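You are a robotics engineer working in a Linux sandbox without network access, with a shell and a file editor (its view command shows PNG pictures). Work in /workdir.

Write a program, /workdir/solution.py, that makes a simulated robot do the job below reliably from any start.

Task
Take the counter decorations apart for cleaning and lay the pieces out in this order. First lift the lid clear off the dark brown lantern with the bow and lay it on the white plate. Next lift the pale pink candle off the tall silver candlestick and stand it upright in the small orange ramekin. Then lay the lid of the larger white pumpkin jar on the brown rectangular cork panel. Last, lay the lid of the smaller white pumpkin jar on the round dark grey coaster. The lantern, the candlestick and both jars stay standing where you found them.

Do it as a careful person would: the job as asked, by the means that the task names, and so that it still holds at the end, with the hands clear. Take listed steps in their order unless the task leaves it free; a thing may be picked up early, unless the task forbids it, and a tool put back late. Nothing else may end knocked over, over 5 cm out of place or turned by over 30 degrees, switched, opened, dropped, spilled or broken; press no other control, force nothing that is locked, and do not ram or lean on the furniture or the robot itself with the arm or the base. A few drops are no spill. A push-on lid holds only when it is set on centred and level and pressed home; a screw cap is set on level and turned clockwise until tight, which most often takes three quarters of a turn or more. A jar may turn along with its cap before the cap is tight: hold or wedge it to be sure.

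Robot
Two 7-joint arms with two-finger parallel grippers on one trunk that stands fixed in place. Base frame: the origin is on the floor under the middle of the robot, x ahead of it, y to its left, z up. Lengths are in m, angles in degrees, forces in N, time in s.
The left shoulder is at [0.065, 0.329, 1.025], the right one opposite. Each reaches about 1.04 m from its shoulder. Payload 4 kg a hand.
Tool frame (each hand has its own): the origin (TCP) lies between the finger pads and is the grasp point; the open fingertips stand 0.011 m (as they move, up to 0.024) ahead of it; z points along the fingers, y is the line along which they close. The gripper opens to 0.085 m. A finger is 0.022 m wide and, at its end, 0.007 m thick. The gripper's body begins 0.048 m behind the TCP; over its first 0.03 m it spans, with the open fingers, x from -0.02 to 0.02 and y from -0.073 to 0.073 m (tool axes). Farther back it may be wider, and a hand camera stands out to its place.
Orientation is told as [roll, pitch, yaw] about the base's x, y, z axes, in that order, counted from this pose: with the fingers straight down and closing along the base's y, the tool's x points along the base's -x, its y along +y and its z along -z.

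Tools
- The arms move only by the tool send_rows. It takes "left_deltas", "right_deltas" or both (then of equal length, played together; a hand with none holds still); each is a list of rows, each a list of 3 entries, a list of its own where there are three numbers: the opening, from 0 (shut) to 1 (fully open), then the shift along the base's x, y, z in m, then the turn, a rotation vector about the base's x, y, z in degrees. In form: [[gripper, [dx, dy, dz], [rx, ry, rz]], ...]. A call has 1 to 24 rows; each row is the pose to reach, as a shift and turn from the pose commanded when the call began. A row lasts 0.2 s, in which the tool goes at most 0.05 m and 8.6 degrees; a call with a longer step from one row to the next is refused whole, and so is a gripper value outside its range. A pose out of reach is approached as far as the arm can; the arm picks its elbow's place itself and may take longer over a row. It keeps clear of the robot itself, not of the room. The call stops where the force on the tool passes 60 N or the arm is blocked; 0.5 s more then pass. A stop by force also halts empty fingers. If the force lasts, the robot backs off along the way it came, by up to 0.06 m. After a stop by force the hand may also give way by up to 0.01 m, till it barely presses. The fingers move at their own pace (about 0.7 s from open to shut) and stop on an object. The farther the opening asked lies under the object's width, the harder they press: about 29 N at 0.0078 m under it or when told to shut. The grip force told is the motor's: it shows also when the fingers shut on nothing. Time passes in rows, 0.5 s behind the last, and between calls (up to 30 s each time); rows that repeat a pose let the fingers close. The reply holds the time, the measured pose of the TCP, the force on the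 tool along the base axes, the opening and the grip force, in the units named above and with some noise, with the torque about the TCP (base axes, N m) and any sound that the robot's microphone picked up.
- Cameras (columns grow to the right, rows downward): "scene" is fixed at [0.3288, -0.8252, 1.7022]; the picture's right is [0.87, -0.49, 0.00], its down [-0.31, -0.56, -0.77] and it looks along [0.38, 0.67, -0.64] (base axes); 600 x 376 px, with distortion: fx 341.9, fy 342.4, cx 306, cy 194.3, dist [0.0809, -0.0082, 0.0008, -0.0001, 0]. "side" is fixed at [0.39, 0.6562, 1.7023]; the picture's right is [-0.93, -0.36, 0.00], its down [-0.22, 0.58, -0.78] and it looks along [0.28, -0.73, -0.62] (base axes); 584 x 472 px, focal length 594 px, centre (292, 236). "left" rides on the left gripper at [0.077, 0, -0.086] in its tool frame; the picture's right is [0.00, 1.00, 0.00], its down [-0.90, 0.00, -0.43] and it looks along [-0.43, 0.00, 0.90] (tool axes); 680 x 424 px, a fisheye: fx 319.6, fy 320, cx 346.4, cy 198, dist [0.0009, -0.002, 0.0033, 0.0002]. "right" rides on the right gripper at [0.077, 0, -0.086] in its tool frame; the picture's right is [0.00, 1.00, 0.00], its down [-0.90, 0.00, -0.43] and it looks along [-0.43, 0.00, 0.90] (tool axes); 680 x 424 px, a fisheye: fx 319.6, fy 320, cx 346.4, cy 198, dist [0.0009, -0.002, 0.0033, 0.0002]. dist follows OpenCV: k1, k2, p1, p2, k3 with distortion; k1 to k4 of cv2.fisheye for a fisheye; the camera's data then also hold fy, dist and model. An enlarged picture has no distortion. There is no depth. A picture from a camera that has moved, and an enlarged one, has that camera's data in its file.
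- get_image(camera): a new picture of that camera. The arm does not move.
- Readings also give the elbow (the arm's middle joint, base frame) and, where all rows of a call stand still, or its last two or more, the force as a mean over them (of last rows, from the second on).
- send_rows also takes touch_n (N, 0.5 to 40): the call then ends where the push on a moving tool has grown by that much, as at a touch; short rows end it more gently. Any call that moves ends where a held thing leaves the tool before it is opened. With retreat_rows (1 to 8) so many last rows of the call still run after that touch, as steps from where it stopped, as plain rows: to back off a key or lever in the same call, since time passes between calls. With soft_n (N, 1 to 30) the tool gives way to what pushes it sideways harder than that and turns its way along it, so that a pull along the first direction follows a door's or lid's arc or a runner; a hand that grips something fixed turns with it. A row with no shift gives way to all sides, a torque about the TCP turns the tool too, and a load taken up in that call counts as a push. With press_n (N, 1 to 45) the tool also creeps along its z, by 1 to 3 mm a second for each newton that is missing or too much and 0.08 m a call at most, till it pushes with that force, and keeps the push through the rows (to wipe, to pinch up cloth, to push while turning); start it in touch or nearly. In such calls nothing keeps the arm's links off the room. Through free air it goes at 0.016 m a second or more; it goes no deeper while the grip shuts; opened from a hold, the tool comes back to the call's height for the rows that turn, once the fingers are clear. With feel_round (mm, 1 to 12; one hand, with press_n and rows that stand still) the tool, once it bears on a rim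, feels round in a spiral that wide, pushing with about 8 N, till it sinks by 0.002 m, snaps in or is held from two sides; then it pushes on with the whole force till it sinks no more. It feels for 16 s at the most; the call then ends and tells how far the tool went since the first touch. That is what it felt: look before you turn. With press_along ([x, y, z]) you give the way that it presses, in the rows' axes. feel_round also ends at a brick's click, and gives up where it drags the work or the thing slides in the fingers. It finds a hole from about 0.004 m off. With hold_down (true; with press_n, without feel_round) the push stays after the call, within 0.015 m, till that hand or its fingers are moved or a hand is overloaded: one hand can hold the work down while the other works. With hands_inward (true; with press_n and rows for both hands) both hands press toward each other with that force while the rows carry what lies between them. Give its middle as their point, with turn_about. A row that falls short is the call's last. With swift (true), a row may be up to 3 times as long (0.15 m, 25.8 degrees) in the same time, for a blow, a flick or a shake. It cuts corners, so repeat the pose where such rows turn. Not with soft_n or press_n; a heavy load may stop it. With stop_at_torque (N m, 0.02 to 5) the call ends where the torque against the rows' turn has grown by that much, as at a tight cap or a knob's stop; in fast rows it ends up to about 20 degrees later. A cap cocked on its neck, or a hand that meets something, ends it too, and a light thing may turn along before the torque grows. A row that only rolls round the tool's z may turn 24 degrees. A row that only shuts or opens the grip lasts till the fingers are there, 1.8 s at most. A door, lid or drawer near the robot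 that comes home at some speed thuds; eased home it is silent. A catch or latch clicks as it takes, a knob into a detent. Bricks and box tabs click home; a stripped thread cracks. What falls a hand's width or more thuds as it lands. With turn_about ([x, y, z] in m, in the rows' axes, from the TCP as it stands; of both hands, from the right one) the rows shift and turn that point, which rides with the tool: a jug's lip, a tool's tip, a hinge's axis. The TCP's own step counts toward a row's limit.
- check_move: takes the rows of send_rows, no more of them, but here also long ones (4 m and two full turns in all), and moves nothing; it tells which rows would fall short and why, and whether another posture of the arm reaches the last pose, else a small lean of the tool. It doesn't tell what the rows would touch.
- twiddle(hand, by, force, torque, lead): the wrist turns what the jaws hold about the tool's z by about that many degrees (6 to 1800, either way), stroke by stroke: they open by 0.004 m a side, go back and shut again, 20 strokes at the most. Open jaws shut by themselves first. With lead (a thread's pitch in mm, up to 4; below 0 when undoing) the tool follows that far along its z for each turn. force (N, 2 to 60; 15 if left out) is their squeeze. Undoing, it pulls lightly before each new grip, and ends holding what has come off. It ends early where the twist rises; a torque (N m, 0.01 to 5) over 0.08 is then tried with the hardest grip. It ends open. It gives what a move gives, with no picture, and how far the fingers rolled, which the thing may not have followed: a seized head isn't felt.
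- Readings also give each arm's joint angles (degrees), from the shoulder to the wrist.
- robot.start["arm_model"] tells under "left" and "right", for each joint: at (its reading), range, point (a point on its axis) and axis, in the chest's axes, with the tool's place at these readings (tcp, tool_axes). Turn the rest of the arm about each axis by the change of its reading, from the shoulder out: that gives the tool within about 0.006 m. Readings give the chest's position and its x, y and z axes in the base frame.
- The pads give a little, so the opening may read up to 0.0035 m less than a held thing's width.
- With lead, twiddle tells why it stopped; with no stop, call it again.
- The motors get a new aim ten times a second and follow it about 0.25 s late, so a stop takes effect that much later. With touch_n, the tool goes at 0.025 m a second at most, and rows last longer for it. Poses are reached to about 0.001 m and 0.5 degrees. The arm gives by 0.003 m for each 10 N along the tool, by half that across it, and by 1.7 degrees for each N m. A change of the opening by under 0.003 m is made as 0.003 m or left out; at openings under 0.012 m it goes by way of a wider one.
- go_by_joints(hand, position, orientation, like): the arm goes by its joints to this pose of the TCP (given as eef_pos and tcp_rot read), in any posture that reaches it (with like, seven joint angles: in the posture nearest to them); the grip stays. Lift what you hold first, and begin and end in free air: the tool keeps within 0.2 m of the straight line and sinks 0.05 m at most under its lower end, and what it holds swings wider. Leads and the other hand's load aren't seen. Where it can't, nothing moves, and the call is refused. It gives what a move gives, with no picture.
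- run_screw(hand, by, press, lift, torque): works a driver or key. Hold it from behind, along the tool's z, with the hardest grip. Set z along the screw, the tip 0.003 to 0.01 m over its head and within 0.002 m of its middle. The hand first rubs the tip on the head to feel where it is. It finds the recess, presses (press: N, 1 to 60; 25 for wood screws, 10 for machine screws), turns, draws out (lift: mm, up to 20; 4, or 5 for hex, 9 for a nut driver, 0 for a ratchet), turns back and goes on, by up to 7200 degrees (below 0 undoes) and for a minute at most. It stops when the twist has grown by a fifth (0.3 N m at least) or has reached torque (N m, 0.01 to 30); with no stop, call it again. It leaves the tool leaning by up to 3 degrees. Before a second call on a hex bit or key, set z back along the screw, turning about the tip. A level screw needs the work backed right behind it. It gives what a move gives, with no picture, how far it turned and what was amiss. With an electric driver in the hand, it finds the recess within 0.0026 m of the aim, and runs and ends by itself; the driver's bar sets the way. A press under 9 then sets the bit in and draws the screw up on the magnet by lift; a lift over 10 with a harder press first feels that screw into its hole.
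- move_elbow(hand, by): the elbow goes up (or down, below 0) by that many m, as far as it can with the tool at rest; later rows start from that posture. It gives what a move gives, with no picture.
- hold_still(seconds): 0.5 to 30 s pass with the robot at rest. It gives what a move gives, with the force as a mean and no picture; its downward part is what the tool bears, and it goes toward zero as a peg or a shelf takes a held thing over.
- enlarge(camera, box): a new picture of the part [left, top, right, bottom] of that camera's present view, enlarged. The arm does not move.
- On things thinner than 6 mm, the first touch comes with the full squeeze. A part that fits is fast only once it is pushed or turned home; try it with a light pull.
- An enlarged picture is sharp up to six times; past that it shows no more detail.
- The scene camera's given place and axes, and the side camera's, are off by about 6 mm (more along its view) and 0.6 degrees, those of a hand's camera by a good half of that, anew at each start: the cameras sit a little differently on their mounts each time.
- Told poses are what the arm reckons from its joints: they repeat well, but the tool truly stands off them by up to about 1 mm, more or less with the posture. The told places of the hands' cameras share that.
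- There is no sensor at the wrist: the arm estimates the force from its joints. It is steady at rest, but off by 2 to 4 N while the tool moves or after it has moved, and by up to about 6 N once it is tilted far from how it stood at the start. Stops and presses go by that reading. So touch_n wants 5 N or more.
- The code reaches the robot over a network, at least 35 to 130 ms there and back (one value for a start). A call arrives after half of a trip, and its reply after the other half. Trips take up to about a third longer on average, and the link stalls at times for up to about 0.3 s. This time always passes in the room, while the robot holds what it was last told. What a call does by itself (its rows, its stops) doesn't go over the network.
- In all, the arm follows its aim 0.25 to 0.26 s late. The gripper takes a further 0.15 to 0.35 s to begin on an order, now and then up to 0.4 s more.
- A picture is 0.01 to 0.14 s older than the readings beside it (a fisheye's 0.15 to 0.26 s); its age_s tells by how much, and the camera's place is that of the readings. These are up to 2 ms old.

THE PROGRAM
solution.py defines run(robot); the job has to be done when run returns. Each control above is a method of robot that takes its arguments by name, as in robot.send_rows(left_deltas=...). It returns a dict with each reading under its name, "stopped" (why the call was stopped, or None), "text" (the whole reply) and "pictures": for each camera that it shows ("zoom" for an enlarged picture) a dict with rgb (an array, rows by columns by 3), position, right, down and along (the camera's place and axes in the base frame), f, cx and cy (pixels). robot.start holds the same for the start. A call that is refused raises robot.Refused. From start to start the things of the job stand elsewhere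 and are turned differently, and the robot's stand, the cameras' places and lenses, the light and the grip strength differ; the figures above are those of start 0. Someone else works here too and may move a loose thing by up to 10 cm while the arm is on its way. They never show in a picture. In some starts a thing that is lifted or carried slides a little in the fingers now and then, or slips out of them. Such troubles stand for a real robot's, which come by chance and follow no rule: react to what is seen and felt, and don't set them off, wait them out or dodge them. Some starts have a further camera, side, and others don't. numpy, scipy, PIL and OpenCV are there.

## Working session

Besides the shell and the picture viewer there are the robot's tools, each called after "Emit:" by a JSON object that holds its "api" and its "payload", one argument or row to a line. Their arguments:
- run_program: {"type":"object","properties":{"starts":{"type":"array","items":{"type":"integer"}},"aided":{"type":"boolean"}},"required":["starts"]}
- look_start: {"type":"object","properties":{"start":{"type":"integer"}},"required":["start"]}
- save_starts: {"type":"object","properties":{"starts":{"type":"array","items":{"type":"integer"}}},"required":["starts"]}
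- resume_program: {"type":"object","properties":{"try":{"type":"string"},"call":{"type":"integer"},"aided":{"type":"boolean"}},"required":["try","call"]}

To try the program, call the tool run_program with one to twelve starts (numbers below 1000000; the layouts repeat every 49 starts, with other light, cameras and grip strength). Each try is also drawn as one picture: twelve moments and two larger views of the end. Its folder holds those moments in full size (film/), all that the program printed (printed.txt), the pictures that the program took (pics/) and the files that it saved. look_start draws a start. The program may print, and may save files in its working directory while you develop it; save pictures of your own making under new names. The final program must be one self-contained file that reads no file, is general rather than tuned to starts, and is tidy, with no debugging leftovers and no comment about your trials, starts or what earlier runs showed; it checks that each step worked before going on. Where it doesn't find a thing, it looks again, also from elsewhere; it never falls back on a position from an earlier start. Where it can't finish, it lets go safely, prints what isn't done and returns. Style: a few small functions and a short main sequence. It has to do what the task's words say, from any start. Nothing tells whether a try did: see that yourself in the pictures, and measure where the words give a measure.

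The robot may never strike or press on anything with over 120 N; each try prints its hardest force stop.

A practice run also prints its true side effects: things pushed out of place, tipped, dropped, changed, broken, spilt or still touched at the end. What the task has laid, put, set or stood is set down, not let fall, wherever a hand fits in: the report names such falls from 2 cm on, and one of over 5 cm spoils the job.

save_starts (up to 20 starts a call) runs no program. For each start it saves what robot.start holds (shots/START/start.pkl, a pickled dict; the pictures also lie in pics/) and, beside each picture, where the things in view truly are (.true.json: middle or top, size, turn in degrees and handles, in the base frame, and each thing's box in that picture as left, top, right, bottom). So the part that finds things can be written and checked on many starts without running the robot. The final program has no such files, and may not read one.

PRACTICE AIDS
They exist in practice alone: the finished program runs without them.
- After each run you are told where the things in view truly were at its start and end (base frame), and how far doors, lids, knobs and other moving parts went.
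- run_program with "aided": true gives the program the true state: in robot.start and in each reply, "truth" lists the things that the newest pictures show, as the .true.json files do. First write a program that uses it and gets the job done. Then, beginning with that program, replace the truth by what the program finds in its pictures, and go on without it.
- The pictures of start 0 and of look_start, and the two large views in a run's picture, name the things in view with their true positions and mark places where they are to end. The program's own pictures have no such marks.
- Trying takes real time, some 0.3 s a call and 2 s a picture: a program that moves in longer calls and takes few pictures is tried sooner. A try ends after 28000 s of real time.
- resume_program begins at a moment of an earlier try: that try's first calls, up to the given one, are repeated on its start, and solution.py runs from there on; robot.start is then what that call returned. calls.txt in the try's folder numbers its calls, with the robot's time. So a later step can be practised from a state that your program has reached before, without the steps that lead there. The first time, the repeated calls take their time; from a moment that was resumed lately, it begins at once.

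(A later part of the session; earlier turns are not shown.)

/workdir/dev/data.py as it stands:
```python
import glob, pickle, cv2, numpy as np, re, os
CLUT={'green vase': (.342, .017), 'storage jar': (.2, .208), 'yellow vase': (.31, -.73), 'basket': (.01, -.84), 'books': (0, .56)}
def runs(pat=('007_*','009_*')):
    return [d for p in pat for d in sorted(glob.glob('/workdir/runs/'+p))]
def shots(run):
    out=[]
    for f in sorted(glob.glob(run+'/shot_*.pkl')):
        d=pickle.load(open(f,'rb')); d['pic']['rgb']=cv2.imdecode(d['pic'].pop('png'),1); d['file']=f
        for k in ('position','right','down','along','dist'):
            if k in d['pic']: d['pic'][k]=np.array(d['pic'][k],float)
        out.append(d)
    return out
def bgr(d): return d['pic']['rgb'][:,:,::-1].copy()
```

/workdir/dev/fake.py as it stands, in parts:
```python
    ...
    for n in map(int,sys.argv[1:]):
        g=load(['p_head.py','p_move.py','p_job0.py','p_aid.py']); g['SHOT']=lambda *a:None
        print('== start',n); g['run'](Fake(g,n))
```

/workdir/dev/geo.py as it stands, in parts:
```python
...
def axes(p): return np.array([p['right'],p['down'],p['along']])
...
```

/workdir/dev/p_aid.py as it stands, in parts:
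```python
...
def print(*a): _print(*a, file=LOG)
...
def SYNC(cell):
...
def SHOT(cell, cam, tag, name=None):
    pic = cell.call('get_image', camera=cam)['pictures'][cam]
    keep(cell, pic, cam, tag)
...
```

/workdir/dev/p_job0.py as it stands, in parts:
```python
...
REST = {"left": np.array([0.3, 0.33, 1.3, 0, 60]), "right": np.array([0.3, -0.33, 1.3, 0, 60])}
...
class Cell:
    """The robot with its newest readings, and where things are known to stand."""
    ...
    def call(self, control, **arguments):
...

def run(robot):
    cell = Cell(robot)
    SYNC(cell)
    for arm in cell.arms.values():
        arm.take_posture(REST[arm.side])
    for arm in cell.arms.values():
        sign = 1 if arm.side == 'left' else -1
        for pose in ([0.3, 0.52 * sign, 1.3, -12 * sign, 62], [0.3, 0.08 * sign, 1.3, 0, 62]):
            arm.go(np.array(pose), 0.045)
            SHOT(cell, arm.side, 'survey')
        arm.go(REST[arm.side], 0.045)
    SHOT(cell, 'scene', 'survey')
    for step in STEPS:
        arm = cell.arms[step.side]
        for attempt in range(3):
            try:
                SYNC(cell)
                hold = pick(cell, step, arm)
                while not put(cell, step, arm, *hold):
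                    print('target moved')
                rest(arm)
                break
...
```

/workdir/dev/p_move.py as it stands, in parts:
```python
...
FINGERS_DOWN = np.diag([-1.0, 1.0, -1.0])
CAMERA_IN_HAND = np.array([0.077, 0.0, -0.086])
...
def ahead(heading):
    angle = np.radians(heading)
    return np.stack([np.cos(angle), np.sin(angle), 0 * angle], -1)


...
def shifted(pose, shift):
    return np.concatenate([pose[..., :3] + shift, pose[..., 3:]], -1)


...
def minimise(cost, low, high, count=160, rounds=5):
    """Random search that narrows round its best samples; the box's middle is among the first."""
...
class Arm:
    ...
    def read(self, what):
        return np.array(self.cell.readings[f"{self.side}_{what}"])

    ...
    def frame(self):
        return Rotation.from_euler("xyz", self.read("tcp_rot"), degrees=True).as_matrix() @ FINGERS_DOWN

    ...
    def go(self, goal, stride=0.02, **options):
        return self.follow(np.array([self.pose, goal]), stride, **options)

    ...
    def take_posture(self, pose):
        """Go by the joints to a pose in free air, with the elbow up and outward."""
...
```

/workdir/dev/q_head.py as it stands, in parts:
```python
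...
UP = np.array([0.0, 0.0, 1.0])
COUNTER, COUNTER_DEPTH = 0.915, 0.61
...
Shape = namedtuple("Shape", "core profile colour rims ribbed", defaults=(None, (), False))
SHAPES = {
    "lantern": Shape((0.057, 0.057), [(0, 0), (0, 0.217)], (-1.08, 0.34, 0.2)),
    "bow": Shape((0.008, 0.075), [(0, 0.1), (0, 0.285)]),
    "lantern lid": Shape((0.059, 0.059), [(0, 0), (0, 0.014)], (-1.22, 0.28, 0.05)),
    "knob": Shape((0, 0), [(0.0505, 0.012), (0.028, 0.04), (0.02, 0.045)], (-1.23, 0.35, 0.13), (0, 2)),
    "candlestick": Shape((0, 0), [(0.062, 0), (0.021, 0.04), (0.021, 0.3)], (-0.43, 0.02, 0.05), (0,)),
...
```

```bash
cd /workdir/dev; cat > q_see.py <<'E'
# ---------------------------------------------------------------- seeing
# Things are found by laying their known outlines over the hand cameras' pictures.
# A place is (x, y, z, heading) of the middle of a thing's foot.

PAD, PAD_OFFSET = Shape((0.0118, 0.00275), [(0, -0.0265), (0, 0.011)]), 0.0462


class View:
    """A hand camera's picture, prepared for matching: its edges' directions and its colours."""

    def __init__(self, picture, tcp, frame, mount):
        self.picture, self.tcp, self.frame = picture, tcp, frame
        self.remount(mount)
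        tone = np.log(cv2.GaussianBlur(picture["rgb"].astype(np.float32), (0, 0), 0.9) + 20)
        gy, gx = np.gradient(tone, axis=(0, 1))
        power = (gx * gx + gy * gy).sum(2)
        scale = 0.5 * power + cv2.GaussianBlur(power, (0, 0), 4) + 1.5e-4
        self.sharp = np.dstack([(gy * gy - gx * gx).sum(2), -2 * (gx * gy).sum(2)]) / scale[..., None]
        self.soft = 1.5 * cv2.GaussianBlur(self.sharp, (0, 0), 2)
        top = self.sample(tone, self.project(grid((0.8, self.eye[1], COUNTER), (0.3, 0.5), 0.02)[None, :, :3]))[0]
        light = top.mean(1)
        white = np.median(top[light >= np.median(light[light > 3])], axis=0) if light.max() > 3 else tone.max((0, 1))
        self.colour = ((tone - white) @ [[1 / 3, 1, 0], [1 / 3, -1, 1], [1 / 3, 0, -1]]).astype(np.float32)

    def remount(self, mount):
        """Correct the camera's told place by a shift and a turn in the tool's axes."""
        turn = self.frame @ Rotation.from_rotvec(mount[3:]).as_matrix() @ self.frame.T
        self.eye = self.tcp + turn @ (self.picture["position"] - self.tcp + self.frame @ mount[:3])
        self.axes = np.array([self.picture[axis] for axis in ("right", "down", "along")]) @ turn.T

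    def project(self, points):
        x, y, z = np.moveaxis((points - self.eye) @ self.axes.T, -1, 0)
        r, lens = np.hypot(x, y) + 1e-9, self.picture
        angle = np.arctan2(r, z)
        gain = angle * np.polyval([*lens["dist"][::-1], 1], angle * angle) / r
        return np.stack([lens["cx"] + lens["f"] * gain * x, lens["cy"] + lens["fy"] * gain * y], -1)

    @staticmethod
    def sample(image, pixels, outside=0):
        return cv2.remap(image, pixels.astype(np.float32), None, cv2.INTER_LINEAR, borderValue=(outside,) * 3)

    def edge_fit(self, points, tangents, shown, soft):
        """How well the picture's edges follow each of many outlines: 0 by chance, about 1 at best."""
        pixels = self.project(points)
        u, v = np.moveaxis(self.project(points + 0.002 * tangents) - pixels, -1, 0)
        a, b = np.moveaxis(self.sample(self.soft if soft else self.sharp, pixels), -1, 0)
        agreement = (a * (u * u - v * v) + b * 2 * u * v) / (u * u + v * v + 1e-9)
        return (agreement * shown).sum(1) / (shown.sum(1) + 1e-9)

    def colours(self, shape, places):
        r, z = np.array(shape.profile).T
        ring = ahead(np.arange(0, 360, 45)) * 0.6 * (np.interp(z.mean(), z, r) + min(shape.core))
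        return self.sample(self.colour, self.project(places[:, None, :3] + ring + z.mean() * UP), outside=9)

    def colour_fit(self, shape, places):
        """How much of a shape's middle has the right colour at each place, from 0 to 1."""
        return np.exp(-0.5 * (((self.colours(shape, places) - shape.colour) / (0.4, 0.13, 0.13)) ** 2).sum(-1)).mean(1)

    def fit(self, shape, places, soft=False):
        outline = (box_outline if any(shape.core) else round_outline)(shape, places, self.eye)
        return self.edge_fit(*outline, soft) * (0.3 + 0.7 * self.colour_fit(shape, places))


def grid(middle, reach, step):
    x, y = np.meshgrid(*(np.arange(-r, r + step / 2, step) for r in np.broadcast_to(reach, 2)))
    return np.c_[x.ravel(), y.ravel(), np.zeros((x.size, 2))] + (*middle[:3], 0)


def box_outline(shape, places, eye):
    """Points on a box's edges at many places, their tangents, and which of them the eye can see."""
    (_, low), (_, high) = shape.profile
    half, middle, edges = np.r_[shape.core, (high - low) / 2], (low + high) / 2 * UP, []
    for along, one, two in (np.roll(np.eye(3), k, 0) for k in range(3)):
        count = int(np.clip(16 * (half @ along) / half.max(), 1, 10))
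        edges += [(middle + half * (a + b + t * along), along, a, b) for a in (one, -one) for b in (two, -two)
                  for t in (2 * np.arange(count) + 1) / count - 1]
    frames = np.stack([ahead(places[:, 3]), ahead(places[:, 3] + 90), np.tile(UP, (len(places), 1))], 1)
    points, tangents, *faces = (np.array(part) @ frames for part in zip(*edges))
    points += places[:, None, :3]
    return points, tangents, np.any([((eye - points) * face).sum(-1) > 0 for face in faces], 0)


def round_outline(shape, places, eye):
    """The same for a turned shape: its sides, its ribs and its sharp rims."""
    r, z = np.array(shape.profile).T
    to_eye = eye - places[:, :3]
    bearing, away = np.arctan2(to_eye[:, 1:2], to_eye[:, :1]), np.hypot(to_eye[:, 1:2], to_eye[:, :1])
    slopes, length = np.diff(r) / np.diff(z), np.r_[0, np.cumsum(np.hypot(np.diff(r), np.diff(z)))]
    horizon = (r[1:] + slopes * (to_eye[:, 2:] - z[1:])) / away
    spacing = max(z[-1], 2 * r.max()) / 12
    stations = np.arange(min(spacing, length[-1]) / 2, length[-1], spacing)
    parts, band = [], np.searchsorted(length, stations) - 1
    radius, height = (np.interp(stations, length, column)[:, None] for column in (r, z))
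    for share in (-1, 1, -0.7, -0.4, 0.4, 0.7) if shape.ribbed else (-1, 1):
        out = ahead(np.degrees(bearing + share * np.arccos(np.clip(horizon[:, band], -1, 1))))
        shown = (horizon[:, band] < 1) & ((horizon[:, band] > -1) | (abs(share) < 1))
        parts.append((out * radius + height * UP, out * slopes[band, None] + UP, shown))
    for k in shape.rims:
        angle = np.linspace(0, 2 * np.pi, int(2 * np.pi * r[k] / spacing) + 4, endpoint=False)
        out = ahead(np.degrees(bearing + angle))
        limit = -2 + 0 * away if k == len(z) - 1 else horizon[:, max(k - 1, 0):k + 1].min(1, keepdims=True)
        parts.append((out * r[k] + z[k] * UP, np.cross(UP, out), np.cos(angle) > limit))
    points, tangents, shown = (np.concatenate(part, 1) for part in zip(*parts))
    return points + places[:, None, :3], tangents, shown


def camera_shift(views):
    """How far a camera sits off its told place, seen from the open fingers' pads."""
    def cost(shifts, soft):
        pads = [box_outline(PAD, np.c_[(0, y, 0) - shifts, 0 * shifts[:, 0]], CAMERA_IN_HAND) for y in (-PAD_OFFSET, PAD_OFFSET)]
        return -sum(view.edge_fit(view.tcp + points @ view.frame.T, tangents @ view.frame.T, shown, soft)
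                    for view in views for points, tangents, shown in pads)
    rough = minimise(lambda shifts: cost(shifts, True), [-0.01] * 3, [0.01] * 3, count=800)
    return minimise(lambda shifts: cost(shifts, False), rough - 0.002, rough + 0.002)


E
cat > vis.py <<'E'
import sys,time; sys.path.insert(0,'/workdir/dev')
from data import *; from mont import mont
from scipy.optimize import least_squares
np.set_printoptions(precision=4,suppress=True,linewidth=180)
for f in ('q_head.py','p_move.py','q_see.py'): exec(open('/workdir/dev/'+f).read())
def overlay(img,view,shape,place,s=1,col=(0,255,0)):
    P,T,W=(box_outline if any(shape.core) else round_outline)(shape,np.array(place,float)[None,:4],view.eye)
    for p,w in zip(view.project(P)[0],W[0]):
        if w: cv2.circle(img,tuple(np.round(((p+.5)*s-.5)*8).astype(int)),9,col,-1,cv2.LINE_AA,3)
def mkview(s,mount=np.zeros(6)):
    c=s['cam']; return View(s['pic'],np.array(s['read'][c+'_eef_pos']),Rotation.from_euler('xyz',s['read'][c+'_tcp_rot'],degrees=True).as_matrix()@FINGERS_DOWN,mount)
def allplaces(s,first):
    T={k:v[:4].copy() for k,v in s['true'].items()}; L=first['true']['lantern lid'][:2]; T['knob']=T['lantern lid']
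    for n,o in dict(CLUT,**{'large jar':(.26,-.33),'small jar':(.23,-.545),'lantern':(0,0),'candlestick':(0,.17),'green vase':(.35,.03),'storage jar':(.19,.205)}).items(): T[n]=np.r_[L+o,COUNTER,0]
    return T
def dataset(pat=('007_*','009_*')):
    """per run: list of (shot, places)"""
    for r in runs(pat):
        S=[s for s in shots(r) if s['cam']!='scene']
        yield r,[(s,allplaces(s,S[0])) for s in S]
E
cat > t8.py <<'E'
exec(open('/workdir/dev/vis.py').read())
GROUP={'lantern':[('lantern',0),('lantern lid',.217)],'candlestick':[('candlestick',0),('candle',.3)],'large jar':[('large jar',0),('large lid',.185)],'small jar':[('small jar',0),('small lid',.165)]}
def fit(views,parts,places,soft=False):
    return np.mean([v.fit(SHAPES[n],shifted(places,h*UP),soft) for n,h in parts for v in views],0)
def refine(views,parts,p,step):
    span=np.array([step,step,0,8*any(SHAPES[parts[0][0]].core)])
    p=minimise(lambda q:-fit(views,parts,q),p-span,p+span,count=96,rounds=5)
    return fit(views,parts,p[None])[0],p
def locate(views,parts,middle,reach,step=0.01,keep=3):
    shape=SHAPES[parts[0][0]]
    P=grid(middle,reach,step)
    c=np.mean([v.colour_fit(shape,P) for v in views],0)
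    P=P[np.argsort(-c)[:2500 if not any(shape.core) else 400]]
    if any(shape.core):
        P=np.vstack([P+(0,0,0,a) for a in (range(-45,45,10) if shape.core[0]==shape.core[1] else range(-90,90,10))])
    s=fit(views,parts,P,True); out=[]
    for k in range(keep):
        p=P[np.argmax(s)]; s[np.linalg.norm(P[:,:2]-p[:2],axis=1)<0.04]=-1
        out.append(refine(views,parts,p,step))
    return sorted(out,key=lambda o:-o[0])
def turns(V,M,places,verbose=False):
    names=list(places); sight=[]
    for i,v in enumerate(V):
        for k,n in enumerate(names):
            s,p=refine([v],[(n,0)],places[n],0.02)
            if s>0.4: sight.append((i,k,v.project(p[:3])))
    def res(x):
        for i,v in enumerate(V): v.remount(np.r_[M[i//2][:3],x[3*(i//2):3*(i//2)+3]])
        P=np.c_[x[6:].reshape(-1,2),np.full(len(names),COUNTER)]
        return np.concatenate([V[i].project(P[k])-px for i,k,px in sight]+[x[:6]*50])
    r=least_squares(res,np.r_[np.zeros(6),np.ravel([places[n][:2] for n in names])],loss='soft_l1',f_scale=0.5); res(r.x)
    if verbose: print(len(sight),np.degrees(r.x[:6]).round(2),'rms %.2f'%r.fun[:-6].std())
    return r.x[:6].reshape(2,3)
if __name__=='__main__':
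  R={}; C={}
  for r,D in dataset():
    V=[mkview(s) for s,T in D[:4]]; T=D[3][1]
    M=[np.r_[camera_shift(V[k:k+2]),0,0,0] for k in (0,2)]
    for i,v in enumerate(V): v.remount(M[i//2])
    PL={n:locate(V,[(n,0)],(0.8,-0.1,COUNTER),(0.35,0.8))[0][1] for n in ('plate','cork panel','coaster')}
    t=turns(V,M,PL,True); C[r]={'left':np.r_[M[0][:3],t[0]],'right':np.r_[M[1][:3],t[1]]}
    for n in ['lantern','candlestick','large jar','small jar','plate','ramekin','cork panel','coaster','green vase','yellow vase','storage jar','basket']:
        t=time.time(); out=locate(V,GROUP.get(n,[(n,0)]),(0.8,-0.1,COUNTER),(0.35,0.8))
        e=out[0][1]-T[n]; R.setdefault(n,[]).append([out[0][0],out[1][0],e[0]*1e3,e[1]*1e3,(e[3]+45)%90-45 if any(SHAPES[n].core) else 0,time.time()-t])
  pickle.dump(C,open('calib.pkl','wb'))
  for n,a in R.items():
    a=np.array(a); print(n,'t %.2f'%a[:,5].mean()); 
    for k,l in enumerate(['best','2nd ','ex  ','ey  ']): print('   ',l,' '.join(('%6.2f' if k<2 else '%6.1f')%x for x in a[:,k]))
E
time python3 t8.py
```

```text
12 [ 0.27  0.65  0.35 -0.36  0.44 -0.17] rms 0.52
12 [-0.19  0.29  0.11 -0.01  0.31 -0.31] rms 0.26
12 [ 0.15  1.02  0.22 -0.36  0.39 -0.26] rms 0.40
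12 [-0.01  0.18  0.09 -0.27  0.11 -0.06] rms 0.35
12 [-0.01 -0.14  0.27 -0.33  0.23 -0.06] rms 0.19
12 [-0.02  0.05  0.07  0.25 -0.42 -0.58] rms 0.30
12 [-0.18 -0.11  0.12 -0.4   0.53 -0.58] rms 0.31
12 [ 0.8   0.01 -0.38 -0.1   0.03  0.03] rms 0.33
12 [ 0.22  0.19 -0.25  0.24  0.09  0.06] rms 0.28
12 [-0.36  0.19 -0.08 -0.32  0.13 -0.43] rms 0.26
12 [ 0.   -0.1  -0.1  -0.31  0.08 -0.01] rms 0.28
12 [-0.11  0.48  0.04 -0.08  0.22 -0.34] rms 0.26
12 [-0.39  0.59  0.54 -0.04  0.49 -0.25] rms 0.29
12 [ 0.49  1.48  0.11  0.07  0.7  -0.58] rms 0.62
12 [ 0.02  0.18  0.2  -0.17 -0.47 -0.3 ] rms 0.18
lantern t 0.78
    best   0.14   0.26   0.23   0.24   0.26   0.27   0.19   0.24   0.27   0.27   0.27   0.24   0.24   0.20   0.24
    2nd    0.12   0.12   0.11   0.12   0.14   0.11   0.17   0.14   0.13   0.12   0.14   0.11   0.15   0.12   0.14
    ex     10.0    3.0    5.4    2.5    3.9    0.6   10.0   -0.5    1.3    2.3    0.6    5.6    5.7   10.5    0.0
    ey     10.0   -1.5    0.5   -2.3    0.8   -1.8    1.6    4.0    3.9    2.5    0.8    0.7    1.8    0.8    1.6
candlestick t 0.34
    best   0.23   0.28   0.29   0.29   0.27   0.32   0.26   0.27   0.28   0.27   0.35   0.23   0.25   0.17   0.29
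    2nd    0.16   0.15   0.16   0.12   0.14   0.15   0.13   0.14   0.13   0.14   0.16   0.14   0.15   0.14   0.16
    ex      3.9    2.8    3.3    2.4    1.2    1.5    1.9   -1.5   -1.1    1.4    0.5    2.3    1.9   -1.8    0.9
    ey      0.8    0.4    0.6   -1.3    1.4   -0.4    1.2    1.5    2.6    2.1    1.7    1.3    2.1    1.4    1.5
large jar t 0.67
    best   0.27   0.27   0.30   0.30   0.32   0.32   0.30   0.33   0.32   0.31   0.32   0.27   0.26   0.19   0.34
    2nd    0.13   0.11   0.13   0.15   0.15   0.13   0.15   0.13   0.13   0.13   0.16   0.11   0.12   0.13   0.15
    ex     11.9    6.4   10.9    2.3    4.7    3.9    7.7    0.4    2.5    4.0    1.2   10.5   15.3   29.1    2.3
    ey     -2.3   -2.0   -5.6   -4.7   -1.6   -2.5   -2.7    4.4    1.9   -0.2    0.5   -1.1   -1.8    0.4   -0.2
small jar t 0.69
    best   0.24   0.26   0.28   0.27   0.30   0.28   0.27   0.29   0.32   0.30   0.31   0.25   0.24   0.19   0.30
    2nd    0.13   0.14   0.13   0.13   0.14   0.13   0.14   0.14   0.15   0.16   0.14   0.14   0.13   0.13   0.15
    ex      9.8    5.4    7.7    1.0    3.2    2.4    7.4    1.7    3.2    4.3    2.5    7.8   11.6   17.9    1.5
    ey     -3.6   -3.7   -6.6   -5.8   -1.2   -3.5   -6.2    3.2    1.4    0.1   -0.8   -3.8   -3.2  -13.4   -0.6
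plate t 0.19
    best   0.84   0.85   0.89   0.84   0.93   0.87   0.68   0.71   0.96   0.96   0.91   0.72   0.77   0.68   0.75
    2nd    0.22   0.20   0.21   0.20   0.21   0.23   0.19   0.17   0.20   0.19   0.20   0.20   0.22   0.22   0.20
    ex      6.6    3.0    4.9    2.2    2.3    1.3    3.3    0.0    1.2    2.0    0.4    4.5    6.2   11.2    0.9
    ey      0.8   -2.1   -1.6   -2.5    0.2   -3.0    0.1    3.7    1.9    0.9   -0.4   -0.3    0.6    2.2    0.7
ramekin t 0.30
    best   0.18   0.29   0.20   0.28   0.25   0.37   0.33   0.35   0.32   0.29   0.32   0.30   0.20   0.14   0.18
    2nd    0.15   0.13   0.16   0.18   0.17   0.16   0.19   0.15   0.17   0.19   0.17   0.15   0.17   0.13   0.17
    ex   -151.6    8.2 -104.6    9.1    2.9    2.6    7.4    1.1    2.0    5.2    2.6   10.8    9.8  -81.7    1.1
    ey   -794.9   -2.6 -842.1   -2.9    1.3   -2.2    0.7    4.9    3.0    2.7    0.0    1.9    2.7 -836.0    2.3
cork panel t 0.54
    best   0.86   0.87   0.90   0.86   0.91   0.88   0.83   0.83   0.92   0.93   0.91   0.79   0.89   0.73   0.88
    2nd    0.55   0.52   0.56   0.51   0.56   0.52   0.48   0.51   0.54   0.55   0.55   0.47   0.55   0.42   0.55
    ex      6.4    2.9    4.6    1.5    2.6    1.5    4.2    1.7    1.9    3.0    1.4    5.5    7.1   12.0    1.2
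    ey     -0.5   -2.1   -2.3   -2.4   -0.2   -2.4   -0.6    4.1    2.2    0.6   -0.4   -0.1   -0.4    0.4    0.8
coaster t 0.27
    best   1.12   1.21   1.08   1.20   1.17   1.20   1.19   1.19   1.19   1.21   1.19   1.18   1.18   1.17   1.21
    2nd    0.19   0.20   0.21   0.26   0.30   0.23   0.28   0.25   0.28   0.27   0.26   0.20   0.21   0.16   0.23
    ex      5.3    2.1    4.4    0.8    3.0    1.0    3.1    1.5    2.1    1.9    1.1    5.2    8.2   12.3    1.7
    ey     -1.1   -3.2   -4.3   -3.6   -1.0   -2.9   -1.8    4.0    0.9    0.2   -1.8   -2.3   -1.8   -1.8   -0.3
green vase t 0.24
    best   0.41   0.51   0.47   0.52   0.61   0.54   0.52   0.59   0.59   0.58   0.59   0.44   0.52   0.40   0.54
    2nd    0.15   0.20   0.14   0.22   0.16   0.14   0.17   0.15   0.14   0.17   0.13   0.18   0.16   0.18   0.14
    ex     11.3    4.4   12.2    1.8    2.3   -0.2    8.3   -0.4   -0.5    2.1   -1.3   13.5   11.2   18.5    1.2
    ey      2.4   -2.0   -0.1   -4.8    0.7   -2.9    0.6    4.6    2.9    2.1   -0.8    1.7    3.5    5.8    1.2
yellow vase t 0.22
    best   0.31   0.36   0.37   0.36   0.44   0.38   0.37   0.34   0.43   0.43   0.45   0.38   0.37   0.27   0.42
    2nd    0.13   0.19   0.14   0.14   0.18   0.20   0.16   0.20   0.14   0.15   0.17   0.15   0.20   0.13   0.16
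    ex     11.4    5.6    7.9   -0.4    4.2    2.8    7.7    4.4    5.2    5.4    3.7    8.0   15.3   16.0    1.3
    ey     -4.9   -5.3   -7.6   -5.9   -1.6   -3.9   -5.6    2.0    1.9   -0.6   -1.2   -5.0   -4.6   -3.9   -0.4
storage jar t 0.25
    best   0.30   0.43   0.35   0.39   0.39   0.44   0.42   0.41   0.38   0.40   0.36   0.41   0.42   0.27   0.42
    2nd    0.17   0.14   0.16   0.17   0.15   0.13   0.17   0.19   0.16   0.17   0.14   0.17   0.16   0.18   0.18
    ex     16.5   10.2   13.9   12.1    6.3    3.0    9.5    1.4   -0.4    4.3   -0.2   13.3   11.4   16.8    1.4
    ey     -0.3    0.7    0.9   -1.7    2.0   -1.1    2.5    3.5    2.3    3.0    0.7    2.7    4.1    3.8    2.2
basket t 0.89
    best   0.36   0.33   0.40   0.34   0.43   0.31   0.37   0.36   0.45   0.44   0.42   0.34   0.35   0.32   0.40
    2nd    0.22   0.23   0.23   0.21   0.25   0.22   0.22   0.27   0.24   0.23   0.23   0.23   0.23   0.23   0.24
    ex      7.5    4.3    4.7    0.2    3.6    2.5    3.6    2.1    3.4    5.5    3.1    5.0   10.0   11.1    1.6
    ey     -6.0   -6.0   -7.5   -4.8   -2.3   -7.2   -5.5    1.3   -0.4   -2.4   -2.4   -4.9   -5.9   -6.8    0.3
real	1m51.109s
user	1m43.048s
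sys	0m3.940s
```

```bash
cd /workdir/dev; python3 - <<'E'
job=open('p_job0.py').read()
job=job[:job.index('def run(robot)')]+'''
def run(robot):
    cell = Cell(robot)
    SYNC(cell)
    for arm in cell.arms.values():
        arm.take_posture(REST[arm.side])
    for arm in cell.arms.values():
        sign = 1 if arm.side == 'left' else -1
        for pose in ([0.3, 0.52 * sign, 1.3, -12 * sign, 62], [0.3, 0.08 * sign, 1.3, 0, 62], [0.33, 0.1 * sign, 1.45, 0, 54]):
            arm.go(np.array(pose), 0.045)
            cell.call('hold_still', seconds=0.5)
            SHOT(cell, arm.side, 'survey')
        arm.go(REST[arm.side], 0.045)
'''
open('../solution.py','w').write(open('p_head.py').read()+open('p_move.py').read()+job+open('p_aid.py').read())
E
```

```text
(no output)
```

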